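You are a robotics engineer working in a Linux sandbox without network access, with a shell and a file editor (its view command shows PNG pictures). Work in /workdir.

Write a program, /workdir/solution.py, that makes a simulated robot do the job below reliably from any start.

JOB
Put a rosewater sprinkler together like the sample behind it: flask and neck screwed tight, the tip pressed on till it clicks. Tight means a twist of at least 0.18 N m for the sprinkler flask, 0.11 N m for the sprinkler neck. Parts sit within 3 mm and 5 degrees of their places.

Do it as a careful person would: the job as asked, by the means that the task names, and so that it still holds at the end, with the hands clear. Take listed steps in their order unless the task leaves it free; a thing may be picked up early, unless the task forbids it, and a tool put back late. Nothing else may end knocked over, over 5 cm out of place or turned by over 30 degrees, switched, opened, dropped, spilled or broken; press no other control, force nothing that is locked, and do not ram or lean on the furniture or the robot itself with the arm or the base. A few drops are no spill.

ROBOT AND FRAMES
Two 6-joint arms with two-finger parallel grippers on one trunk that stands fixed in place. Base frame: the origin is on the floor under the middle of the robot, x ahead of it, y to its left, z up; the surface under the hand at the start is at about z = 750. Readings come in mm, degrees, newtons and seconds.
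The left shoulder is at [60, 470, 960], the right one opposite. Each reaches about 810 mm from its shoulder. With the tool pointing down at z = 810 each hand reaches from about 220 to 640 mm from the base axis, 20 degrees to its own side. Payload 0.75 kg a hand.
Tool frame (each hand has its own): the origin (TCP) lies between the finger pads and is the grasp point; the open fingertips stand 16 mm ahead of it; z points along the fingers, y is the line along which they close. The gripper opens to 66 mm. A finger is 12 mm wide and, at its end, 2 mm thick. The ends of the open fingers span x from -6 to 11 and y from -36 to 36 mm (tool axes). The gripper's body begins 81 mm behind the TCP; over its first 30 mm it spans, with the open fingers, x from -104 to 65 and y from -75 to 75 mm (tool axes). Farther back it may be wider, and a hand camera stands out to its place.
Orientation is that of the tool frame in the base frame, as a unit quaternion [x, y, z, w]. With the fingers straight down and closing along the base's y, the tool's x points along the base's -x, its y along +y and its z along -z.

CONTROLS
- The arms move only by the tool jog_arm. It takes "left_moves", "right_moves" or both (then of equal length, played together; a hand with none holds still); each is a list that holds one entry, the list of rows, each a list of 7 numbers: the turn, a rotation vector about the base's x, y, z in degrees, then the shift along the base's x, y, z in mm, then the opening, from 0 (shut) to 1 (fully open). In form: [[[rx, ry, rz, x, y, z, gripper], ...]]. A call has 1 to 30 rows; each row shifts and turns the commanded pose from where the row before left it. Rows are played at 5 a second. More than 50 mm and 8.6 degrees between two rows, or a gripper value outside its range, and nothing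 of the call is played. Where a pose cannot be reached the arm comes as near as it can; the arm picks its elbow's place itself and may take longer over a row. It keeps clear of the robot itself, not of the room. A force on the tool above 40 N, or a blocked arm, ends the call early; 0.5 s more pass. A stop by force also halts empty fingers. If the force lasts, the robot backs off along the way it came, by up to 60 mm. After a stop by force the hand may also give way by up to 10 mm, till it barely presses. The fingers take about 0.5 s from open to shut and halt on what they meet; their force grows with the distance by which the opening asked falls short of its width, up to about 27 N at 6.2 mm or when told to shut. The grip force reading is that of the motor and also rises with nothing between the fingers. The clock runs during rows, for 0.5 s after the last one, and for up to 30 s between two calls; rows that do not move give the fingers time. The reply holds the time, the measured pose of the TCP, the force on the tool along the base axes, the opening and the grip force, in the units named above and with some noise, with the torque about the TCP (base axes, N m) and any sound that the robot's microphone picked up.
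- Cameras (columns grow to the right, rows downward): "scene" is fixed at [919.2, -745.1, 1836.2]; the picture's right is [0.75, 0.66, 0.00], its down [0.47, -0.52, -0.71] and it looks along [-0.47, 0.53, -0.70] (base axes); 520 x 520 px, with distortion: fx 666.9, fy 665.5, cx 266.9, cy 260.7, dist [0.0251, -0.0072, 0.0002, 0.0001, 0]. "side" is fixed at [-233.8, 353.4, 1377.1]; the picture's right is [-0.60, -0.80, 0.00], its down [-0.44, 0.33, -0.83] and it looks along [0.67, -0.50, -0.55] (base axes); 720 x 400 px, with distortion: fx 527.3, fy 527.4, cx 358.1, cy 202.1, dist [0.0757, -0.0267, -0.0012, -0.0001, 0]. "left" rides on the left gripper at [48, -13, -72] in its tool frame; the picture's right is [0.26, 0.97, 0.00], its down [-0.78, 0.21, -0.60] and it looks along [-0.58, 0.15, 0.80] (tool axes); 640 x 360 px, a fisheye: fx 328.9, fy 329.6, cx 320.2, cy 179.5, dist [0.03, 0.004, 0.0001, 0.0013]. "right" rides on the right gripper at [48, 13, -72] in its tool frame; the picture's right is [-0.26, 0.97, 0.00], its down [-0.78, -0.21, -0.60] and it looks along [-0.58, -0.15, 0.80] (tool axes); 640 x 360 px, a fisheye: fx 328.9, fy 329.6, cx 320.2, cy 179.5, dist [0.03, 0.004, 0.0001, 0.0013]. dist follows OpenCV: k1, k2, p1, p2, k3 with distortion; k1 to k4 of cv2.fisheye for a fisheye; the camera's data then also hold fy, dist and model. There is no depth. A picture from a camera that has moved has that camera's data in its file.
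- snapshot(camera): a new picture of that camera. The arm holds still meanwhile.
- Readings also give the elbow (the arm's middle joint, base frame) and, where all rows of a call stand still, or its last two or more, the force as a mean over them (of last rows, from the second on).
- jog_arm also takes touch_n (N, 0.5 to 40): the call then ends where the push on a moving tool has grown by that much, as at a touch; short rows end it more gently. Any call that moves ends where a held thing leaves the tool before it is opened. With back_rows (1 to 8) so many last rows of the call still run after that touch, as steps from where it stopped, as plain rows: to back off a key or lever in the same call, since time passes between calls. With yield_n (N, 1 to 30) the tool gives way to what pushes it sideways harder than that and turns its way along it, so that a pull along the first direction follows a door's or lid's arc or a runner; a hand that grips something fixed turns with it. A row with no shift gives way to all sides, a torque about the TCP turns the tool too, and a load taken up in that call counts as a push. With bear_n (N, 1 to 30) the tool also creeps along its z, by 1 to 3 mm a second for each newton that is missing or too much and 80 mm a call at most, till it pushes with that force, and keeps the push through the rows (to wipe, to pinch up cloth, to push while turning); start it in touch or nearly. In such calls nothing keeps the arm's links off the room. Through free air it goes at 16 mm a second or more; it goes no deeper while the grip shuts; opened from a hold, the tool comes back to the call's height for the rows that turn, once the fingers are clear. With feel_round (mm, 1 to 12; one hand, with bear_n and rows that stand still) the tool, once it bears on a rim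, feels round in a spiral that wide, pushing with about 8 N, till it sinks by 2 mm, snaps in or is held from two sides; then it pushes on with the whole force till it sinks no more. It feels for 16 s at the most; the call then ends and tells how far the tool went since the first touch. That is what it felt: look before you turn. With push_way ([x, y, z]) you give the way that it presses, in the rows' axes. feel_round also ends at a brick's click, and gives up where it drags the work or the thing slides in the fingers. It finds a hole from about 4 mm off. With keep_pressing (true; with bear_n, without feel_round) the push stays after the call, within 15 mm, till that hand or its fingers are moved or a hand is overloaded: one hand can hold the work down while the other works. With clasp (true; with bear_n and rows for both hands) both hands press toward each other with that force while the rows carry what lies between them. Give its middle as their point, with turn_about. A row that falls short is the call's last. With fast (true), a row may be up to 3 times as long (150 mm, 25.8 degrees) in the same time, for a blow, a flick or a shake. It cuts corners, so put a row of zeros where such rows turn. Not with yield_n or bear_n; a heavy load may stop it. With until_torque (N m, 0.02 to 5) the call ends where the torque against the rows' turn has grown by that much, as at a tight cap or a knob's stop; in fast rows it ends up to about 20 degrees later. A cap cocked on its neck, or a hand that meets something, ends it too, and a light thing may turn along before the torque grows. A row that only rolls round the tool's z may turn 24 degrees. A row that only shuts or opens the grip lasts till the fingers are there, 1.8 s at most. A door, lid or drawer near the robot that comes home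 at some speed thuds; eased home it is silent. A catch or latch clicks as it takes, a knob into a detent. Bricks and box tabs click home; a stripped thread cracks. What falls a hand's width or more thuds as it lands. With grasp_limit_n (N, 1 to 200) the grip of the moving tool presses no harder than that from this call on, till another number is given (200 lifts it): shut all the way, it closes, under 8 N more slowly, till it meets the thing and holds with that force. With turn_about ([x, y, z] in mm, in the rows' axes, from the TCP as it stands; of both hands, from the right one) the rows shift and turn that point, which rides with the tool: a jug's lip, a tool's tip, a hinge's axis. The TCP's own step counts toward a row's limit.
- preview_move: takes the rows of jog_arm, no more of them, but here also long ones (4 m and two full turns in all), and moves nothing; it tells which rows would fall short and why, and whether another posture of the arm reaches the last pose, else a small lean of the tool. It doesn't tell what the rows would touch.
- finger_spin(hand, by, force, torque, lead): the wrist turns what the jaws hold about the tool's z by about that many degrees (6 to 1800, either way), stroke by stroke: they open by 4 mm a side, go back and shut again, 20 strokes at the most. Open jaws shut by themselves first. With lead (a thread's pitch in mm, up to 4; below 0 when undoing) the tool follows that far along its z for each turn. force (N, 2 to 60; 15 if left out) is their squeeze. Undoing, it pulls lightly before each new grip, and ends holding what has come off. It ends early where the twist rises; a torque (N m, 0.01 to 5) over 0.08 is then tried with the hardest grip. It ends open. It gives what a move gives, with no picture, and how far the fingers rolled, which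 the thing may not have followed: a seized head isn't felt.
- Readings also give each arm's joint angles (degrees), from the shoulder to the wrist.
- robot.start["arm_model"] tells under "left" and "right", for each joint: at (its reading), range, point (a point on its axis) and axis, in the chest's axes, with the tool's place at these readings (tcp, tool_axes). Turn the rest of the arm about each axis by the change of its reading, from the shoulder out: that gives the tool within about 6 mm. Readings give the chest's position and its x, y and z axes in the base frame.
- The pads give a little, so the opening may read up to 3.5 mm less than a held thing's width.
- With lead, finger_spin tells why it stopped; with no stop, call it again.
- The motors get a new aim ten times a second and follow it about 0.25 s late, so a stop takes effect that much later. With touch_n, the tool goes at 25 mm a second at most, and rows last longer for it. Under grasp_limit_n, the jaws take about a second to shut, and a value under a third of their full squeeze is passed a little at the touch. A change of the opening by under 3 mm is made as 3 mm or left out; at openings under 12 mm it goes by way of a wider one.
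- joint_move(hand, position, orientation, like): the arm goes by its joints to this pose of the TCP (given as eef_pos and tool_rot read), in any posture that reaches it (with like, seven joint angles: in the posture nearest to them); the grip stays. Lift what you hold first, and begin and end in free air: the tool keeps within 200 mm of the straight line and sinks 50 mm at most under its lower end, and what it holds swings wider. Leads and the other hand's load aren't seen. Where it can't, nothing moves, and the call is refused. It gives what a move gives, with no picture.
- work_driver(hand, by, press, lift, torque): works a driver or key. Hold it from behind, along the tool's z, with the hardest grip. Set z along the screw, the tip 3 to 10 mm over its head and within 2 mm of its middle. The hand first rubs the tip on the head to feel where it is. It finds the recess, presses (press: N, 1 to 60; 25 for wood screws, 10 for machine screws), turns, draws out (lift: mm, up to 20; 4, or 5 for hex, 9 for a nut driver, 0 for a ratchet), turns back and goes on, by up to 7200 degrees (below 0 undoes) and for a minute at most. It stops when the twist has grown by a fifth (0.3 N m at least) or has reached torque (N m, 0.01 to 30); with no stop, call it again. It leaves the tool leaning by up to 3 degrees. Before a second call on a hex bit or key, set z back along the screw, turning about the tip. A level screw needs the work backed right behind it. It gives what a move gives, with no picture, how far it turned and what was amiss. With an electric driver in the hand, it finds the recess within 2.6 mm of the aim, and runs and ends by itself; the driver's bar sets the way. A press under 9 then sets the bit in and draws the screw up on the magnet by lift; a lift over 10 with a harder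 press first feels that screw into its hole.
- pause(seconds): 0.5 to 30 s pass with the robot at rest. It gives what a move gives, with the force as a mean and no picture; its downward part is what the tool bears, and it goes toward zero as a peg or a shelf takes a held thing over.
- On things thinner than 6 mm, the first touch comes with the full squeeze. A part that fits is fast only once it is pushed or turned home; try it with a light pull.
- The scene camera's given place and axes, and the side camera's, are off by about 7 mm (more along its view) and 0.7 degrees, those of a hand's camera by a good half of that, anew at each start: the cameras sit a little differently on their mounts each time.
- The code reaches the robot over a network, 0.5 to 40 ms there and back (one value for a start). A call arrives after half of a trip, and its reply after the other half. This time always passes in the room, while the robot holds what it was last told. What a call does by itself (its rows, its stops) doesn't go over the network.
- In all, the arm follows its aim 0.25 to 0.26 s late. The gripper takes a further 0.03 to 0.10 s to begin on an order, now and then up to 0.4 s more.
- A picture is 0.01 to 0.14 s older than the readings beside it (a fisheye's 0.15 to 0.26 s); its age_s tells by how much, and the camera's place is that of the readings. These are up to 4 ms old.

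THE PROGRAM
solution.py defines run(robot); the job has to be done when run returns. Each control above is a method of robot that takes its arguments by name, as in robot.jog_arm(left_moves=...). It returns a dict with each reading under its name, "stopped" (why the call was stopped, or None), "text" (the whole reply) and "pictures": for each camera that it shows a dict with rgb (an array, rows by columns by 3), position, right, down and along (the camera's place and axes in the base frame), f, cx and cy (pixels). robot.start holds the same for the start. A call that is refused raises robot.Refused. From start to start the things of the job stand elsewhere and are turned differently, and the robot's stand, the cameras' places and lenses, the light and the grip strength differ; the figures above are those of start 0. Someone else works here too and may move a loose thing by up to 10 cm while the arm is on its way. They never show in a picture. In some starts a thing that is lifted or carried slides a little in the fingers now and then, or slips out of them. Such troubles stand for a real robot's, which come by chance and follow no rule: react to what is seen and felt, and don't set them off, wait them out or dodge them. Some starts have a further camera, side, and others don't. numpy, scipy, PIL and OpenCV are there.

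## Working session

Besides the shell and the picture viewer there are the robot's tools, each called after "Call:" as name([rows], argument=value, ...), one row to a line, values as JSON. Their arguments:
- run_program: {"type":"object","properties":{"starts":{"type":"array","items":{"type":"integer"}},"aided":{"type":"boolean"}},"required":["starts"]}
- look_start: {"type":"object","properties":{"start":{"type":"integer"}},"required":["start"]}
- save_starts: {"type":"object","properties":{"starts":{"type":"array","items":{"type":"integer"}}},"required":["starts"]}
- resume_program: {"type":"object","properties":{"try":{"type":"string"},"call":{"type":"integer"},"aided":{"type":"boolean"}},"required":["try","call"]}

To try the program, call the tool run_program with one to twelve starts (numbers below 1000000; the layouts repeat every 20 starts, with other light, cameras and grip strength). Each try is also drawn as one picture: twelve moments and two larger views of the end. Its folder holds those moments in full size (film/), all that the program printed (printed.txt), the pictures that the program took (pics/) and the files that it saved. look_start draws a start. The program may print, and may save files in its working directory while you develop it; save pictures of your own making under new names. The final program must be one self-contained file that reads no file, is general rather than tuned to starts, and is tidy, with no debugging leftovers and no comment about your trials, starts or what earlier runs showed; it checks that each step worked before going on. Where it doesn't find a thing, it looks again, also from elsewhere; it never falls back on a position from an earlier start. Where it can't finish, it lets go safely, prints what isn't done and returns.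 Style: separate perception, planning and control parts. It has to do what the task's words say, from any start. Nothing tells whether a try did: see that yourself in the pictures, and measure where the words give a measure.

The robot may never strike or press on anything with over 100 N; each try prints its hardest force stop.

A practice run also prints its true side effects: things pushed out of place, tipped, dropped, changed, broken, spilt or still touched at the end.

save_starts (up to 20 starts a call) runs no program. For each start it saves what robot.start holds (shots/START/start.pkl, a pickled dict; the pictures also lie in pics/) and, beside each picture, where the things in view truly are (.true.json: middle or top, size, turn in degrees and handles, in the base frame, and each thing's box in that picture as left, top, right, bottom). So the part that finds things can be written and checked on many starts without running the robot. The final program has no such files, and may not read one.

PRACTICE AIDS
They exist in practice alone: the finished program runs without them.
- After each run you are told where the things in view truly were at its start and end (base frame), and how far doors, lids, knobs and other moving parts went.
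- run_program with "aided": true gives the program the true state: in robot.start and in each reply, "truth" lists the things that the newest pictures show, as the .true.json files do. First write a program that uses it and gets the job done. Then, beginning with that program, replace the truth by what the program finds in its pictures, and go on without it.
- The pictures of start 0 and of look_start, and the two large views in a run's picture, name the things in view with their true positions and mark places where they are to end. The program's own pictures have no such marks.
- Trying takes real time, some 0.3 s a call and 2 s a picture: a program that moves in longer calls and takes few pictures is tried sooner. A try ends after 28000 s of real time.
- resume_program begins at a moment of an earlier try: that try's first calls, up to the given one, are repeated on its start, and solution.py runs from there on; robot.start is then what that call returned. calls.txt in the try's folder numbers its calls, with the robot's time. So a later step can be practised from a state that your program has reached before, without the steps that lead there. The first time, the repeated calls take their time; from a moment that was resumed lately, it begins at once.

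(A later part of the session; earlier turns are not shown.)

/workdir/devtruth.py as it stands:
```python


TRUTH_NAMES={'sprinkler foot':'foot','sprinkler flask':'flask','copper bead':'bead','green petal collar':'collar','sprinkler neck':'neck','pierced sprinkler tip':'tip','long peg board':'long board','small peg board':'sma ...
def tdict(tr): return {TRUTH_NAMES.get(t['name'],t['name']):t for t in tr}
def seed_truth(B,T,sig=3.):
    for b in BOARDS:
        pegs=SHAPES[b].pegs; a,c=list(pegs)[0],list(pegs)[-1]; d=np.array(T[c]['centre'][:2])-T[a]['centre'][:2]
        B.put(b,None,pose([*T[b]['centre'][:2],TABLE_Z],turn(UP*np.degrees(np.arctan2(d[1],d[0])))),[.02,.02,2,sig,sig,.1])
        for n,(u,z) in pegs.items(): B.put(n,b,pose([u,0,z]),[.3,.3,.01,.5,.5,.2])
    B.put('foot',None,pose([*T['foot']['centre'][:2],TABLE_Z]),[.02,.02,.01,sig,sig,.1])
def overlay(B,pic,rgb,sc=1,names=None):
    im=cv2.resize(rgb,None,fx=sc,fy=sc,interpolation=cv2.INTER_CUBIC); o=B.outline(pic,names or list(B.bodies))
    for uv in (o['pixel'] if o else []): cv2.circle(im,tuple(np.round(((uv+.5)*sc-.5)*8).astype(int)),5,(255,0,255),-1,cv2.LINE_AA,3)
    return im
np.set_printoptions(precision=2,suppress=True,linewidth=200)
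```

View /workdir/v/a.png

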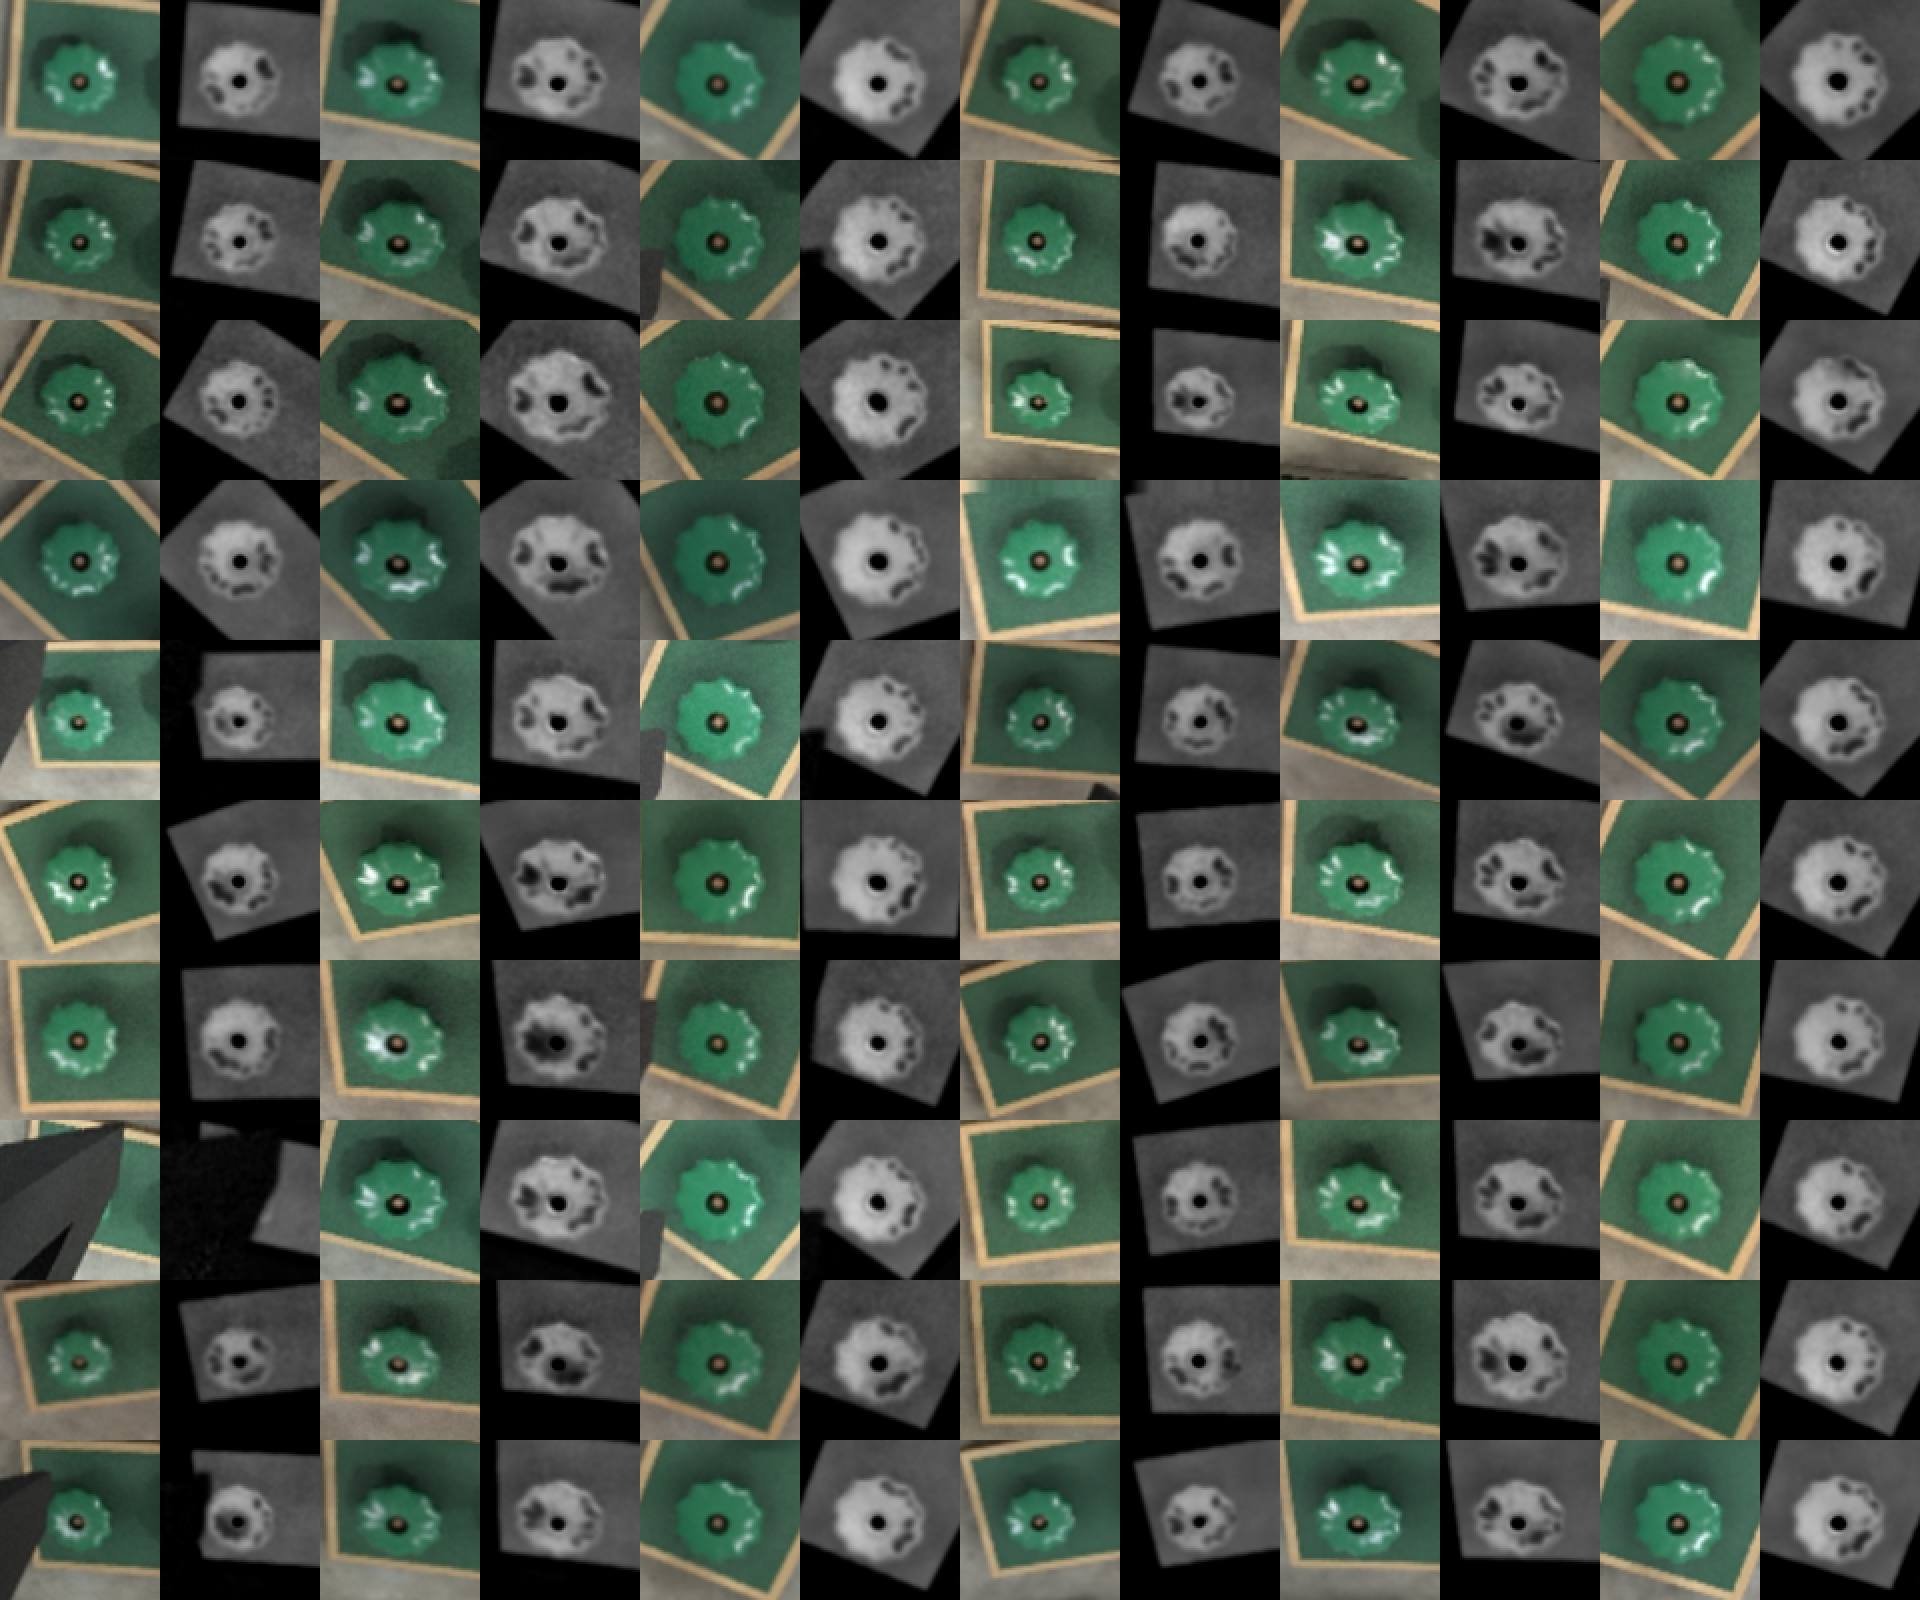

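```bash
cd /workdir && grep -A16 "== take tip" runs/032_start7/dev.txt | head -40 | cut -c1-180;  grep -A8 "Setback" runs/032_start7/dev.txt | grep -v "^  look" | cut -c1-150 | head -20
```

```text
== take tip #445
  look 94 #451 r long:0.48 bead:0.37 tip:0.30 foot:0.29 flas:0.26 fing:0.59 
  look 95 #453 r long:0.46 tip:0.16 foot:0.34 fing:0.59 
  look 96 #455 r long:0.47 tip:0.16 foot:0.35 fing:0.58 
  look 97 #458 r long:0.47 tip:0.08 foot:0.33  hold [ 5.38  0.45 25.33] [-19.51  -0.28]
  look 98 #461 r long:0.50 bead:0.34 tip:0.19 foot:0.30 flas:0.33  hold [ 5.3  -0.02 25.11] [-18.87   0.04]
== put_on right tip #461
Setback: the left hand finds no way.
== withdraw #463
== survey #467
  look 99 #469 l long:0.50 neck:0.45 samp:0.37 smal:0.54 coll:0.39 flas:0.34 fing:0.68 
  look 100 #471 l long:0.44 neck:0.48 samp:0.29 smal:0.45 coll:0.39 fing:0.67 
  look 101 #475 r long:0.48 neck:0.34 tip:0.25 foot:0.24 smal:0.29 coll:0.33 flas:0.36  hold [ 5.18 -0.06 25.21] [-18.31   0.16]
  look 102 #477 r long:0.45 neck:0.43 tip:0.29 smal:0.33 coll:0.34 flas:0.38  hold [ 5.1  -0.11 25.21] [-17.95   0.33]
  look 103 #480 r long:0.54 tip:0.27 samp:0.27 smal:0.37  hold [ 5.11 -0.14 25.23] [-17.95   0.4 ]
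  look 104 #482 r long:0.36 tip:0.23 foot:0.25 smal:0.30 flas:0.35  hold [ 5.09 -0.16 25.27] [-17.88   0.43]
  look 105 #485 r long:0.47 tip:0.22 samp:0.28 foot:0.33  hold [ 5.09 -0.17 25.25] [-17.85   0.44]
Setback: the left hand finds no way.
== withdraw #463
== survey #467
--
Setback: the left hand finds no way.
== withdraw #498
== survey #502
--
Setback: the left hand finds no way.
== withdraw #534
== survey #538
--
Setback: the left hand finds no way.
!! left: ['tip'] 763s
```

```bash
cd /workdir && wc -l src/*.py && cat mkdev.sh && cat src/a_geometry.py
```

```text
  388 src/a_geometry.py
  339 src/b_belief.py
  181 src/c_eyes.py
  307 src/d_planning.py
  489 src/e_control.py
 1704 total
./mk.sh src/a_geometry.py src/b_belief.py src/c_eyes.py src/d_planning.py src/e_control.py devtruth.py dev3.py ${1:-e11.py}
"""Puts a rosewater sprinkler together: foot, bead, flask, collar, neck, tip.

Lengths are in mm, angles in degrees, poses are 4 x 4 matrices in the base frame.
"""
from collections import namedtuple
from copy import copy
from itertools import product

import cv2
import numpy as np
from scipy.spatial.transform import Rotation

HANDS = ("left", "right")
OTHER = {"left": "right", "right": "left"}
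TABLE_Z = 750.0
OPENING = 66.0
UP = np.array([0.0, 0.0, 1.0])
DEG = np.pi / 180


# ======================================================================== geometry

def turn(vector):
    """Rotation matrix of a rotation vector in degrees."""
    return cv2.Rodrigues(np.asarray(vector, float) * DEG)[0]


def turn_vector(rotation):
    return Rotation.from_matrix(rotation).as_rotvec() / DEG


def pose(position=(0, 0, 0), rotation=np.eye(3)):
    result = np.eye(4)
    result[:3, :3], result[:3, 3] = rotation, position
    return result


def inverse(frame):
    return pose(-frame[:3, 3] @ frame[:3, :3], frame[:3, :3].T)


def outward(frame, points):
    """Points given in a frame, in the axes that the frame itself is given in."""
    return np.asarray(points, float) @ frame[:3, :3].T + frame[:3, 3]


def inward(frame, points):
    return (np.asarray(points, float) - frame[:3, 3]) @ frame[:3, :3]


def shifted(frame, shift):
    return pose(frame[:3, 3] + shift, frame[:3, :3])


def difference(goal, frame):
    """The turn and the shift that take a frame to a goal."""
    return np.r_[turn_vector(goal[:3, :3] @ frame[:3, :3].T), goal[:3, 3] - frame[:3, 3]]


def unit(vectors):
    return vectors / (np.linalg.norm(vectors, axis=-1, keepdims=True) + 1e-12)


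def angle_between(a, b):
    return np.arctan2(np.linalg.norm(np.cross(a, b)), np.dot(a, b)) / DEG


def rotation_onto(a, b):
    """The shortest rotation that takes direction a to direction b."""
    return turn(unit(np.cross(a, b)) * angle_between(a, b))


def bearing(vector):
    return np.arctan2(vector[1], vector[0]) / DEG


def ramp(values, low, high):
    return np.clip((values - low) / (high - low), 0, 1)


class Lens:
    """A pinhole camera with distortion, or a fisheye."""

    def __init__(self, data):
        self.focal = np.array([data["f"], data.get("fy", data["f"])], float)
        self.centre = np.array([data["cx"], data["cy"]], float)
        self.k = np.array(data.get("dist", [0] * 5), float)
        self.fisheye = data.get("model") == "fisheye"
        self.size = np.array(data["rgb"].shape[1::-1])

    def project(self, points):
        k = self.k
        if self.fisheye:
            radius = np.hypot(points[..., 0], points[..., 1]) + 1e-12
            angle = np.arctan2(radius, points[..., 2])
            a2 = angle * angle
            scale = angle * (1 + a2 * (k[0] + a2 * (k[1] + a2 * (k[2] + a2 * k[3])))) / radius
            return points[..., :2] * scale[..., None] * self.focal + self.centre
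        depth = np.maximum(points[..., 2], 1e-6)
        x, y = points[..., 0] / depth, points[..., 1] / depth
        r2 = np.minimum(x * x + y * y, 2.0)
        scale = 1 + r2 * (k[0] + r2 * (k[1] + r2 * k[4]))
        plane = np.stack([x * scale + 2 * k[2] * x * y + k[3] * (r2 + 2 * x * x),
                          y * scale + k[2] * (r2 + 2 * y * y) + 2 * k[3] * x * y], -1)
        return plane * self.focal + self.centre

    def covers(self, pixels, margin=5):
        return ((pixels > margin) & (pixels < self.size - 1 - margin)).all(-1)


class Chain:
    """Kinematics of one arm. Twists are columns: the turn, then the shift of the origin.

    Joint angles are counted alike for both arms: the first about the vertical, the last against the tool's z.
    """
    MOVING = [0, 1, 3, 4, 5, 6]

    def __init__(self, start, hand):
        model = start["arm_model"][hand]
        chest = pose(start["chest position"], np.array(start["chest axes"], float).T)
        tool_axes = Rotation.from_matrix(np.array(model["tool_axes"], float).T).as_matrix()
        self.tool = chest @ pose(model["tcp"], tool_axes)
        axes = unit(np.array(model["axis"], float)[self.MOVING] @ chest[:3, :3].T)
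        self.signs = np.sign([axes[0] @ UP, 1, 1, 1, 1, -axes[5] @ self.tool[:3, 2]])
        self.axes = axes * self.signs[:, None]
        self.points = outward(chest, np.array(model["point"])[self.MOVING])
        self.limits = np.sort(np.array(model["range"], float)[self.MOVING] * self.signs[:, None])
        self.zero = self.from_reading(model["at"])
        self.shoulder = self.points[1]

    def from_reading(self, angles):
        return np.array(angles, float)[self.MOVING] * self.signs

    def to_reading(self, joints):
        return np.insert(joints * self.signs, 2, 0.0).tolist()

    def links(self, joints):
        """How far each link has moved from the model's posture."""
        frames, frame = [], np.eye(4)
        for point, axis, angle in zip(self.points, self.axes, joints - self.zero):
            rotation = turn(axis * angle)
            frame = frame @ pose(point - rotation @ point, rotation)
            frames.append(frame)
        return np.array(frames)

    def forward(self, joints):
        return self.links(joints)[-1] @ self.tool

    def forward_twists(self, joints):
        frames = self.links(joints)
        axes = np.einsum("nij,nj->ni", frames[:, :3, :3], self.axes) * DEG
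        points = np.einsum("nij,nj->ni", frames[:, :3, :3], self.points) + frames[:, :3, 3]
        return frames[-1] @ self.tool, np.vstack([axes.T, np.cross(points, axes).T])

    def forward_rates(self, joints):
        """The tool's pose, and its turn and the shift of its point for a degree of each joint."""
        tool, twists = self.forward_twists(joints)
        return tool, np.vstack([twists[:3] / DEG, twists[3:] + np.cross(twists[:3].T, tool[:3, 3]).T])

    def solve(self, goal, seed):
        """Joint angles near the seed that give the pose, or None."""
        joints = np.array(seed, float)
        for _ in range(40):
            tool, rates = self.forward_rates(joints)
            error = difference(goal, tool)
            if np.abs(error).max() < 1e-3:
                return joints
            step = np.linalg.solve(rates.T @ rates + 1e-4 * np.eye(6), rates.T @ error)
            joints += step * min(1.0, 20 / np.abs(step).max())
        return None

    def refine(self, joints, read):
        """The joint angles that agree best with the rounded readings of both the joints and the tool's pose."""
        tool, rates = self.forward_rates(joints)
        weights = np.array([0.5, 0.5, 0.5, 0.4, 0.4, 0.4])
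        return joints + np.linalg.solve(np.eye(6) + rates.T * weights @ rates, rates.T * weights @ difference(read, tool))


# ======================================================================== shapes

FELT, WOOD, BRASS, COPPER, RUBBER = range(5)
LIMB, CREASE = 0, 1


class Edges:
    """Sampled edges: points, tangents, directions out of the material, kind, material, weight."""

    def __init__(self):
        self.pieces = []

    def add(self, points, tangents, normals, kind, material, weight=1.0):
        count = len(points)
        self.pieces.append((points, np.broadcast_to(tangents, (count, 3)), np.broadcast_to(normals, (count, 3)),
                            np.broadcast_to(kind, count), np.full(count, material), np.full(count, weight)))

    def arrays(self):
        return [np.concatenate(column) for column in zip(*self.pieces)]


class Lathe:
    """A solid of revolution; its profile (radius, height) runs from the bottom to the top."""

    def __init__(self, material, profile, bore=None):
        self.material, self.bore = material, bore
        self.profile = np.array(profile, float)
        self.radius, self.height = self.profile.max(0)
        heights = np.linspace(0, self.height, int(self.height / 9) + 2)
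        self.skin = np.vstack([self._circle(r, 12, 0)[0] * r + z * UP for z in heights for r in [self.radius_at(z)]])
        self.heart = self._circle(1.0, 1.0, 0)[0] * self.radius / 2 + self.profile[self.profile[:, 0].argmax(), 1] * UP

    def radius_at(self, height):
        return float(np.interp(height, self.profile[:, 1], self.profile[:, 0]))

    def edges(self, eye, step):
        corners = np.vstack([[0, 0], self.profile, [0, self.height]])
        spans = np.diff(corners, axis=0)
        lengths = np.linalg.norm(spans, axis=1)
        faces = np.c_[spans[:, 1], -spans[:, 0]] / lengths[:, None]
        toward = np.arctan2(eye[1], eye[0])
        swing = faces[:, 0] * (np.hypot(eye[0], eye[1]) + 1e-6)
        level = faces[:, 1] * (eye[2] - corners[:-1, 1]) - faces[:, 0] * corners[:-1, 0]
        edges = Edges()
        for i in np.flatnonzero(np.abs(level) < np.abs(swing)):
            count = max(1, round(lengths[i] / step))
            along = corners[i] + ((np.arange(count) + 0.5) / count)[:, None] * spans[i]
            for side in (1, -1):
                angle = toward + side * np.arccos(-level[i] / swing[i])
                plane = np.array([[np.cos(angle), np.sin(angle), 0], UP])
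                edges.add(along @ plane, spans[i] @ plane / lengths[i], faces[i] @ plane, LIMB, self.material)
        for i in range(1, len(corners) - 1):
            bend = np.arctan2(spans[i - 1, 0] * spans[i, 1] - spans[i - 1, 1] * spans[i, 0], spans[i - 1] @ spans[i])
            if bend <= 0:
                continue
            radial, tangent = self._circle(corners[i, 0], step, toward)
            facing = radial[:, 0] * np.cos(toward) + radial[:, 1] * np.sin(toward)
            below, above = (swing[j] * facing + level[j] > 0 for j in (i - 1, i))
            crease = below & above
            keep = (below != above) | (crease & (bend > 1.0))
            normal = np.where(crease[:, None], [1.0, 0.0], faces[i - 1] + faces[i])
            edges.add((corners[i, 0] * radial + corners[i, 1] * UP)[keep], tangent[keep],
                      (normal[:, :1] * radial + normal[:, 1:] * UP)[keep], crease[keep].astype(int), self.material)
        if self.bore and eye[2] > self.height:
            radial, tangent = self._circle(self.bore, step, toward)
            edges.add(self.bore * radial + self.height * UP, tangent, -radial, CREASE, self.material)
        return edges.arrays()

    @staticmethod
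    def _circle(radius, step, start):
        count = max(8, int(2 * np.pi * radius / step))
        angles = start + (np.arange(count) + 0.5) / count * 2 * np.pi
        cos, sin, zero = np.cos(angles), np.sin(angles), np.zeros(count)
        return np.c_[cos, sin, zero], np.c_[-sin, cos, zero]

    def hides(self, eye, points, grow):
        """Which of the points lie behind this solid, grown by so much, as seen from the eye."""
        rays = eye - points
        reach = np.linalg.norm(rays, axis=1, keepdims=True)
        rays = rays / reach
        rising = np.diff(self.profile[:, 1]) > 0.05
        (r0, z0), (r1, z1) = self.profile[:-1][rising].T, self.profile[1:][rising].T
        dz = np.where(np.abs(rays[:, 2:]) < 1e-6, 1e-6, rays[:, 2:])
        enter, leave = (z0 + 0.02 - points[:, 2:]) / dz, (z1 - 0.02 - points[:, 2:]) / dz
        near, far = np.maximum(np.minimum(enter, leave), 0.6), np.minimum(np.maximum(enter, leave), reach)
        slope = (r1 - r0) / (z1 - z0)
        radius, growth = r0 + grow + slope * (points[:, 2:] - z0), slope * dz
        a = (rays[:, :2] ** 2).sum(1, keepdims=True) - growth ** 2
        b = (points[:, :2] * rays[:, :2]).sum(1, keepdims=True) - radius * growth
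        c = (points[:, :2] ** 2).sum(1, keepdims=True) - radius ** 2
        deepest = np.clip(-b / np.maximum(a, 1e-9), near, far)
        inside = np.min([a * t * t + 2 * b * t + c for t in (near, far, deepest)], axis=0) < 0
        return ((near < far) & inside).any(1)


class Board:
    """A wooden tray lined with felt; pegs maps each part to its place along the tray and its height."""
    material, height, rim, felt_z = FELT, 10.5, 5.64, 11.4

    def __init__(self, length, pegs):
        self.half, self.pegs = np.array([length / 2, 44.9]), pegs
        self.radius = np.linalg.norm(self.half)
        self.corners = np.array([[1, -1], [1, 1], [-1, 1], [-1, -1.0]]) * self.half
        self.skin = np.array([[along, 0, 29.0] for along, _ in pegs.values()])
        self.heart = np.array([turn(UP * angle) @ [28, 0, self.felt_z] for angle in range(0, 360, 45)])

    def edges(self, eye, step):
        corners = np.array([[1, -1], [1, 1], [-1, 1], [-1, -1], [1, -1.0]])
        edges = Edges()
        for a, b in zip(corners[:-1], corners[1:]):
            normal = (a + b) / 2
            facing = eye[:2] @ normal > self.half @ np.abs(normal)
            lines = [(self.half - self.rim, self.felt_z, LIMB, FELT, 1.0),
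                     (self.half, self.height, CREASE if facing else LIMB, WOOD, 1.0)]
            if facing:
                lines.append((self.half, 0.0, LIMB, WOOD, 0.3))
            for half, height, kind, material, weight in lines:
                count = max(3, int(np.linalg.norm((b - a) * half) / step / 2))
                along = (np.arange(count) + 0.5) / count * 0.94 + 0.03
                edges.add(np.c_[(a + along[:, None] * (b - a)) * half, np.full(count, height)],
                          np.r_[(b - a) / 2, 0], np.r_[normal, 0], kind, material, weight)
        return edges.arrays()

    def hides(self, eye, points, grow):
        rays = eye - points
        rays = np.where(np.abs(rays) < 1e-9, 1e-9, rays)
        low = (np.r_[0.3 - self.half, 0] - points) / rays
        high = (np.r_[self.half - 0.3, self.height - 0.3] - points) / rays
        return np.maximum(np.minimum(low, high).max(1), 0) < np.minimum(np.maximum(low, high).min(1), 1)


class Fingers:
    """The edges of both fingers that their hand's camera sees against the room."""
    CORNERS = np.array([[-1.14, 0.02, 15.38], [8.65, 0.56, 16.86], [-22.86, 6.09, -45.0], [15.82, 17.56, -20.0]])
    LINES = ((0, 1, 0.15, 0.85), (0, 2, 0.04, 1.0), (1, 3, 0.04, 1.0))
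    SMALLEST_GAP = 33.0

    def __init__(self, gap):
        self.gap = gap

    def edges(self, eye, step):
        edges = Edges()
        for side in (1, -1):
            corners = (self.CORNERS + [0, self.gap / 2, 0]) * [1, side, 1]
            for a, b, first, last in self.LINES:
                span = corners[b] - corners[a]
                along = np.linspace(first, last, max(2, int(np.linalg.norm(span) / step / 1.5)))
                normal = unit(np.cross(span, corners[a] - eye))
                normal *= np.sign(normal @ (corners[a] - corners.mean(0)))
                edges.add(corners[a] + along[:, None] * span, unit(span), normal, LIMB, RUBBER)
        return edges.arrays()

    def hides(self, eye, points):
        rays, hidden = unit(points - eye), np.zeros(len(points), bool)
        for side in (1, -1):
            corners = (self.CORNERS + [0, self.gap / 2, 0]) * [1, side, 1]
            behind = np.maximum(points[:, 1] * side, eye[1] * side) > self.gap / 2
            for a, b, _, _ in self.LINES:
                normal = unit(np.cross(corners[b] - corners[a], corners[a] - eye))
                behind &= rays @ normal * np.sign(normal @ (corners[a] - corners.mean(0))) < 0.012
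            hidden |= behind
        return hidden


SHAPES = {
    "foot": Lathe(BRASS, [(35.5, 0), (36.6, 1.8), (36.6, 5), (35.4, 7.9), (25.6, 12.7), (15.9, 18.1), (11, 24.1),
                          (9.5, 28.6), (8.9, 34.8), (12.1, 41.6), (12.1, 42.2), (3.8, 42.2), (3.8, 65.1), (3.1, 67)]),
    "bead": Lathe(COPPER, [(9.6, 0), (15, 5.6), (15.1, 6.9), (14.4, 9.6), (9.5, 14.1)], bore=4.7),
    "flask": Lathe(BRASS, [(10.8, 0), (10.8, 4.5), (17.7, 9.2), (25.1, 17.5), (27.1, 22), (29.1, 35.1), (27.7, 44.4),
                           (24.9, 52.5), (16.2, 62.8), (11.7, 67.3), (12.9, 72.5), (4.6, 72.5), (4.6, 90), (4.1, 92)]),
    "collar": Lathe(FELT, [(11.1, 0), (19.1, 3.3), (20.3, 5.7), (20.1, 7.9), (11.4, 11)], bore=5.7),
    "neck": Lathe(BRASS, [(11.2, 0), (12.1, 5.9), (10.8, 14.1), (7.8, 21.6), (7.4, 40.1), (5.9, 82.5), (8, 87),
                          (8, 90), (4, 90), (4, 97.6), (3.1, 99.1)]),
    "tip": Lathe(BRASS, [(8.1, 0), (8.1, 4.2), (13, 11.2), (14.1, 16.7), (12.9, 22.6), (7.9, 26.8), (3.3, 28)]),
    "small board": Board(170.0, {"collar": (-45, 20), "flask": (45, 12)}),
    "long board": Board(180.0, {"neck": (-60, 12), "bead": (0, 20), "tip": (60, 12)}),
}
BOARDS = ("small board", "long board")

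# A grip is the height of the pads' middle over a part's bottom, and the part's width there.
Grip = namedtuple("Grip", "height width")
# For a screwed part: the grip to turn it, the twist to reach (N m), and the push (N) that keeps the foot from turning along.
Thread = namedtuple("Thread", "grip twist push")
# What a part goes onto, the height of its bottom over that of its base when merely put on and when home, the grip to carry it.
Part = namedtuple("Part", "base loose home carry thread", defaults=(None,))
PARTS = {
    "foot": Part(None, 0.0, 0.0, Grip(39.0, 24.2)),
    "bead": Part("foot", 42.2, 42.2, Grip(6.5, 30.2)),
    "flask": Part("foot", 59.9, 56.3, Grip(35.0, 58.2), Thread(Grip(35.0, 58.2), 0.18, 7.0)),
    "collar": Part("flask", 72.5, 72.5, Grip(6.5, 40.6)),
    "neck": Part("flask", 87.6, 83.5, Grip(33.0, 15.5), Thread(Grip(11.0, 24.2), 0.11, 2.0)),
    "tip": Part("neck", 96.0, 90.0, Grip(16.7, 28.2)),
}


def whole_sprinkler():
    """The shape of all parts put together."""
    bottoms, profile = {None: 0.0}, []
    for name, part in PARTS.items():
        bottoms[name] = bottoms[part.base] + part.home
        own = SHAPES[name].profile + [0, bottoms[name]]
        profile = [point for point in profile if point[1] <= own[0, 1] + 0.01 and point[0] > 5] + list(own)
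    return Lathe(BRASS, profile)


SHAPES["sample"] = whole_sprinkler()


class Setback(Exception):
    """A step did not work out; it may be tried again after a new look at things."""
```

```bash
cd /workdir && cat src/b_belief.py
```

```text
# ======================================================================== perception: pictures

class Picture:
    """A picture with its colours sorted into materials, and with the robot's own parts masked."""

    def __init__(self, camera, data, joints, gaps):
        self.camera, self.joints, self.gaps = camera, joints, gaps
        self.lens = Lens(data)
        self.given = given_pose(data)
        rgb = data["rgb"].astype(np.float32)
        lab = cv2.cvtColor(cv2.GaussianBlur(rgb / 255, (0, 0), 0.7), cv2.COLOR_RGB2Lab)
        self.colour = lab * np.float32([0.6, 1, 1])
        self.materials = self._materials(rgb)
        self.masked = self._robot_mask(rgb)

    @staticmethod
    def _materials(rgb):
        smooth = np.log(cv2.GaussianBlur(rgb, (0, 0), 0.8) + 12)
        red, yellow = smooth[..., 0] - smooth[..., 1], smooth[..., 1] - smooth[..., 2]
        light = rgb.mean(2)
        grey = (light > 60) & (rgb.max(2) < 245) & (np.abs(red - 0.03) < 0.1) & (np.abs(yellow - 0.1) < 0.11)
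        if grey.sum() < 100:
            grey = np.ones_like(grey)
        red, yellow, level = red - np.median(red[grey]), yellow - np.median(yellow[grey]), np.median(light[grey])
        glare = ramp(smooth[..., :2].mean(2), np.log(min(1.45 * level, 225) + 12), np.log(min(1.8 * level, 250) + 13))
        lit = ramp(light, 25, 45)
        felt = ramp(-red, 0.12, 0.3)
        wood = ramp(red, 0.04, 0.13) * ramp(yellow, 0.03, 0.1) * lit
        brass = np.maximum(ramp(yellow, 0.06, 0.18) * ramp(red, -0.35, -0.15) * ramp(red, 0.22, 0.12) * lit, glare)
        copper = np.maximum(ramp(red, 0.12, 0.3), 0.7 * glare)
        rubber = ramp(light, 0.7 * level, 0.4 * level) * (1 - felt)
        return np.dstack([felt, wood, brass, copper, rubber]).astype(np.float32)

    @staticmethod
    def _robot_mask(rgb):
        smooth = cv2.GaussianBlur(rgb, (0, 0), 1.5)
        light = smooth.mean(2)
        dark = (light < 0.42 * np.percentile(light, 75)) & (smooth[..., 1] - smooth[..., 0] < 9)
        dark = cv2.morphologyEx(dark.astype(np.uint8), cv2.MORPH_OPEN, np.ones((5, 5)))
        _, labels, stats, _ = cv2.connectedComponentsWithStats(dark)
        large = stats[:, cv2.CC_STAT_AREA] > 1500
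        large[0] = False
        return cv2.dilate(large[labels].astype(np.uint8), np.ones((9, 9))) > 0

    @staticmethod
    def sample(image, pixels):
        pixels = pixels.astype(np.float32)
        return cv2.remap(image, pixels[..., 0], pixels[..., 1], cv2.INTER_LINEAR, borderMode=cv2.BORDER_REPLICATE)

    def material_at(self, camera, points, material):
        """How much the picture shows of a material at some points, and whether it shows those points at all."""
        local = inward(camera, points)
        pixels = self.lens.project(local)
        shown = (local[..., 2] > 5) & self.lens.covers(pixels)
        columns, rows = np.moveaxis(np.round(pixels).astype(int) * shown[..., None], -1, 0)
        shown &= ~self.masked[rows, columns]
        return self.materials[rows, columns, material] * shown, shown

    def contrast(self, camera, inner, outer, material):
        """How much more of a material shows at the inner points than at the outer ones, and which pairs show."""
        (inside, shown), (outside, also_shown) = (self.material_at(camera, points, material) for points in (inner, outer))
        return (inside - outside) * (shown & also_shown), shown & also_shown

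    def match(self, outline, spread):
        """For each outline point: how far along its normal the fitting edge lies, and how clear that edge is."""
        reach = np.ceil(3 * spread.max() + 2.5)
        steps = np.arange(-reach, reach + 0.1, 0.5)
        normals = outline["normal"]
        pixels = outline["pixel"][:, None] + steps[:, None] * normals[:, None]
        sideways = np.c_[normals[:, 1], -normals[:, 0]][:, None]
        colour = sum(self.sample(self.colour, pixels + k * sideways) for k in (-1, 0, 1)) / 3
        rows = np.arange(len(normals))
        material = np.dstack([self.sample(self.materials[..., k], pixels) for k in range(5)])[rows, :, outline["material"]]
        slope = np.linalg.norm(colour[:, 2:] - colour[:, :-2], axis=2)[:, 2:-2]
        middle, steps = slope[:, 1:-1], steps[4:-4]
        crease = (outline["kind"] == CREASE)[:, None]
        gate = np.where(crease, 0.5 * (0.05 + material[:, :-8]), 0.05 + material[:, :-8] * (1 - 0.7 * material[:, 8:]))
        quality = ((middle >= slope[:, :-2]) & (middle > slope[:, 2:])) * middle / (middle + 5) * gate
        score = quality * np.exp(-steps ** 2 / (2 * spread[:, None] ** 2)) * (np.abs(steps) < 3 * spread[:, None])
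        best = score.argmax(1)
        before, peak, after = (slope[rows, best + k] for k in range(3))
        fraction = 0.25 * (before - after) / np.minimum(before - 2 * peak + after, -1e-6)
        found = score[rows, best] > 0
        return (steps[best] + fraction) * found, quality[rows, best] * found


def given_pose(data):
    axes = Rotation.from_matrix(np.c_[data["right"], data["down"], data["along"]]).as_matrix()
    return pose(data["position"], axes)


def read_pose(reading, hand):
    return pose(reading[hand + "_eef_pos"], Rotation.from_quat(reading[hand + "_tool_rot"]).as_matrix())


# ======================================================================== perception: where things are

# A thing with its nominal place in the frame of its parent: the room (None), a hand or another body.
Body = namedtuple("Body", "shape parent place")


class Belief:
    """One Gaussian over the arms' joint errors, the cameras' mounts and the poses of all bodies.

    Each has a block of six numbers. Pictures update them all at once, by fitting outlines to edges.
    """
    JOINT_ERROR = np.array([1.5, 1.5, 1.5, 2.5, 2.5, 3.0])
    JOINT_DRIFT = np.array([0.06, 0.08, 0.08, 0.15, 0.15, 0.15])
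    DRIFT_LENGTH = 15.0
    HAND_MOUNT = np.array([0.45, 0.45, 0.45, 2.5, 2.5, 5.0])
    FIXED_MOUNT = np.array([0.6, 0.6, 0.6, 6.0, 6.0, 12.0])
    EDGE_NOISE = 1.5
    SPREADS = (9.0, 6.0, 4.0, 2.8, 2.0, 1.4, 1.1)

    def __init__(self, start):
        self.mean, self.covariance = np.zeros(0), np.zeros((0, 0))
        self.blocks, self.priors, self.bodies = {}, {}, {}
        self.chains = {hand: Chain(start, hand) for hand in HANDS}
        self.mounts = {hand: inverse(read_pose(start, hand)) @ given_pose(start["pictures"][hand]) for hand in HANDS}
        self.joints = {hand: self.chains[hand].zero for hand in HANDS}
        self.cameras = tuple(start["pictures"])
        for hand in HANDS:
            self._restart(("error", hand), self.JOINT_ERROR)
            self._restart(("drift", hand), self.JOINT_DRIFT)
        for camera in self.cameras:
            self._restart(("mount", camera), self.HAND_MOUNT if camera in HANDS else self.FIXED_MOUNT)

    # ---------------------------------------------------------------- bookkeeping

    def _restart(self, key, sigma):
        if key not in self.blocks:
            self.blocks[key] = slice(len(self.mean), len(self.mean) + 6)
            self.mean, self.covariance = np.pad(self.mean, (0, 6)), np.pad(self.covariance, (0, 6))
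        block = self.blocks[key]
        self.priors[key] = np.square(sigma)
        self.mean[block] = self.covariance[block] = self.covariance[:, block] = 0
        self.covariance[block, block] = np.diag(self.priors[key])

    def copy(self):
        twin = copy(self)
        for field in ("mean", "covariance", "blocks", "priors", "bodies", "joints"):
            setattr(twin, field, getattr(self, field).copy())
        return twin

    def put(self, name, parent, place, sigma):
        """Starts a body anew at a place in its parent's frame; sigma is for its turn, then its shift."""
        self.bodies[name] = Body(SHAPES[name], parent, place)
        self._restart(name, sigma)

    def loosen(self, key, sigma):
        block = self.blocks[key]
        self.covariance[block, block] += np.diag(np.square(sigma))

    def forget_certainty(self):
        """Keeps the estimates but returns to the first uncertainty, so that pictures can be used once more."""
        self.covariance = np.diag(np.concatenate([self.priors[key] for key in self.blocks]))

    def hand_over(self, name, parent, sigma):
        """Ties a body, where it stands, to another parent, and adds to its uncertainty."""
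        body, block = self.bodies[name], self.blocks[name]
        frame, twists = self.frame(name)
        parent_frame, parent_twists = self.frame(parent)
        change = np.eye(len(self.mean))
        change[block] = np.linalg.solve(self._own_twists(frame, frame), twists - parent_twists)
        self.covariance = change @ self.covariance @ change.T
        self.bodies[name] = body._replace(parent=parent, place=inverse(parent_frame) @ frame)
        self.mean[block] = 0
        self.loosen(name, sigma)

    def follow(self, joints):
        """Takes the arms' new readings; what was learnt for one posture only fades as they leave it."""
        for hand in HANDS:
            keep = self._kept_drift(hand, joints[hand])
            block = self.blocks["drift", hand]
            self.mean[block] *= keep
            self.covariance[block] *= keep
            self.covariance[:, block] *= keep
            self.loosen(("drift", hand), self.JOINT_DRIFT * np.sqrt(1 - keep ** 2))
            self.joints[hand] = joints[hand]

    def _kept_drift(self, hand, joints):
        way = np.linalg.norm((joints - self.joints[hand]) * [1, 1, 1, 1, 1, 0.1])
        return np.exp(-way / self.DRIFT_LENGTH)

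    def carrier(self, name):
        """The hand that a body goes with, or None."""
        while name in self.bodies:
            name = self.bodies[name].parent
        return name

    def stack(self, name):
        """A body and all that sit on it."""
        return [name, *(upper for other, body in self.bodies.items() if body.parent == name for upper in self.stack(other))]

    def joint_error(self, hand, joints):
        """True less read joint angles, near these readings."""
        drift = self.mean[self.blocks["drift", hand]] * self._kept_drift(hand, joints)
        return self.mean[self.blocks["error", hand]] + drift

    # ---------------------------------------------------------------- frames

    @staticmethod
    def _own_twists(frame, nominal):
        axes = frame[:3, :3] * DEG
        return np.block([[axes, np.zeros((3, 3))], [np.cross(frame[:3, 3], axes.T).T, nominal[:3, :3]]])

    def _displaced(self, key, nominal, twists):
        block = self.blocks[key]
        frame = nominal @ pose(self.mean[block][3:], turn(self.mean[block][:3]))
        twists = twists.copy()
        twists[:, block] += self._own_twists(frame, nominal)
        return frame, twists

    def frame(self, name):
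        """The pose of a body or a tool, and how each number of the estimate moves it."""
        twists = np.zeros((6, len(self.mean)))
        if name is None:
            return np.eye(4), twists
        if name in HANDS:
            joints = self.joints[name]
            tool, by_joint = self.chains[name].forward_twists(joints + self.joint_error(name, joints))
            twists[:, self.blocks["error", name]] = twists[:, self.blocks["drift", name]] = by_joint
            return tool, twists
        body = self.bodies[name]
        parent, twists = self.frame(body.parent)
        return self._displaced(name, parent @ body.place, twists)

    def camera_frame(self, picture):
        if picture.camera not in HANDS:
            return self._displaced(("mount", picture.camera), picture.given, self.frame(None)[1])
        tool, twists = self.frame(picture.camera)
        return self._displaced(("mount", picture.camera), tool @ self.mounts[picture.camera], twists)

    def pose(self, name):
        return self.frame(name)[0]

    def position(self, name):
        return self.pose(name)[:3, 3]

    def relative(self, name, other):
        return inverse(self.pose(other)) @ self.pose(name)

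    def doubt(self, name, other, point):
        """Covariance of the gap between two frames at a point of the room."""
        twists = self.frame(name)[1] - self.frame(other)[1]
        rates = twists[3:] + np.cross(twists[:3].T, point).T
        return rates @ self.covariance @ rates.T

    # ---------------------------------------------------------------- fitting

    def outline(self, picture, names, spacing=3.5):
        """The visible edge points of these bodies, with the rate at which the estimate moves each across its edge."""
        camera, camera_twists = self.camera_frame(picture)
        lens, eye = picture.lens, camera[:3, 3]
        frames = {name: self.frame(name) for name in self.bodies}
        seen = [(name, self.bodies[name].shape, *frames[name]) for name in names]
        fingers = None
        if picture.camera in HANDS:
            fingers, (tool, tool_twists) = Fingers(picture.gaps[picture.camera]), self.frame(picture.camera)
            if fingers.gap > Fingers.SMALLEST_GAP:
                seen.append(("fingers", fingers, tool, tool_twists))
        pieces = []
        for name, shape, frame, twists in seen:
            step = spacing * np.linalg.norm(eye - frame[:3, 3]) / lens.focal[0]
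            points, tangents, normals, kind, material, weight = shape.edges(inward(frame, eye), step)
            points = outward(frame, points)
            local = inward(camera, points)
            pixels = lens.project(local)
            keep = (local[:, 2] > 5) & lens.covers(pixels)
            if name != "fingers":
                keep[keep] = ~picture.masked[pixels[keep, 1].astype(int), pixels[keep, 0].astype(int)]
                if fingers:
                    keep &= ~fingers.hides(inward(tool, eye), inward(tool, points))
            for other, body in self.bodies.items():
                keep[keep] = ~self._hidden(body.shape, frames[other][0], eye, points[keep], -0.25 if other == name else 1.0)
            rates = np.stack([(lens.project(local[keep] + 1e-2 * axis) - pixels[keep]) / 1e-2 for axis in camera[:3, :3]], -1)
            along = unit(np.einsum("nij,nj->ni", rates, tangents[keep] @ frame[:3, :3].T))
            across = np.c_[-along[:, 1], along[:, 0]]
            gradient = np.einsum("ni,nij->nj", across, rates)
            side = np.where((gradient * (normals[keep] @ frame[:3, :3].T)).sum(1, keepdims=True) < 0, -1.0, 1.0)
            gradient *= side
            pieces.append(dict(name=np.full(keep.sum(), name), pixel=pixels[keep], normal=across * side, kind=kind[keep],
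                               material=material[keep], weight=weight[keep],
                               rate=np.c_[np.cross(points[keep], gradient), gradient] @ (twists - camera_twists)))
        return {key: np.concatenate([piece[key] for piece in pieces]) for key in pieces[0]} if pieces else None

    @staticmethod
    def _hidden(shape, frame, eye, points, grow):
        middle = outward(frame, [0, 0, shape.height / 2]) - eye
        size = np.hypot(shape.radius, shape.height / 2) + 2
        near = np.linalg.norm(np.cross(unit(points - eye), middle), axis=1) < size
        if near.any():
            near[near] = shape.hides(inward(frame, eye), inward(frame, points[near]), grow)
        return near

    def observe(self, picture, names, pins=()):
        """Fits these bodies to the picture. Returns, for each, how well it fits (0 to 1) and its count of edge points.

        Pins (body, point on it, pixel) tell roughly where a body shows; they only start the fit.
        """
        prior, information = self.mean.copy(), np.linalg.inv(self.covariance)
        for _ in range(3 if pins else 0):
            rates, misses = self._pinned(picture, pins)
            self.mean += np.linalg.solve(information + rates.T @ rates / 4, rates.T @ misses / 4 + information @ (prior - self.mean))
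        for widest in self.SPREADS:
            outline = self.outline(picture, names)
            if outline is None or len(outline["name"]) < 3:
                self.mean = prior
                return {name: (0.0, 0) for name in names}
            rates = outline["rate"]
            spread = np.clip(2 * np.sqrt(((rates @ self.covariance) * rates).sum(1)), self.SPREADS[-1], widest)
            misses, quality = picture.match(outline, spread)
            step = np.zeros_like(prior)
            for _ in range(5):
                left = misses - rates @ step
                weight = quality * outline["weight"] / (1 + (left / (0.6 * spread)) ** 2) / self.EDGE_NOISE ** 2
                total = information + rates.T @ (rates * weight[:, None])
                step = np.linalg.solve(total, rates.T @ (weight * misses) + information @ (prior - self.mean))
            self.mean += step
        self.covariance = np.linalg.inv((total + total.T) / 2)
        agreement = quality * (np.abs(misses - rates @ step) < 1.2)
        limb = outline["kind"] == LIMB
        return {name: (float(agreement[mine].mean()) if mine.any() else 0.0, int(mine.sum()))
                for name in (*names, "fingers") for mine in [limb & (outline["name"] == name)]}

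    def _pinned(self, picture, pins):
        camera, camera_twists = self.camera_frame(picture)
        rates, misses = [], []
        for name, point, pixel in pins:
            frame, twists = self.frame(name)
            point = outward(frame, point)
            local = inward(camera, point)
            shown = picture.lens.project(local)
            gradient = (picture.lens.project(local + 1e-2 * camera[:3, :3]) - shown).T / 1e-2
            rates.append(np.c_[np.cross(point, gradient), gradient] @ (twists - camera_twists))
            misses.append(pixel - shown)
        return np.vstack(rates), np.concatenate(misses)
```

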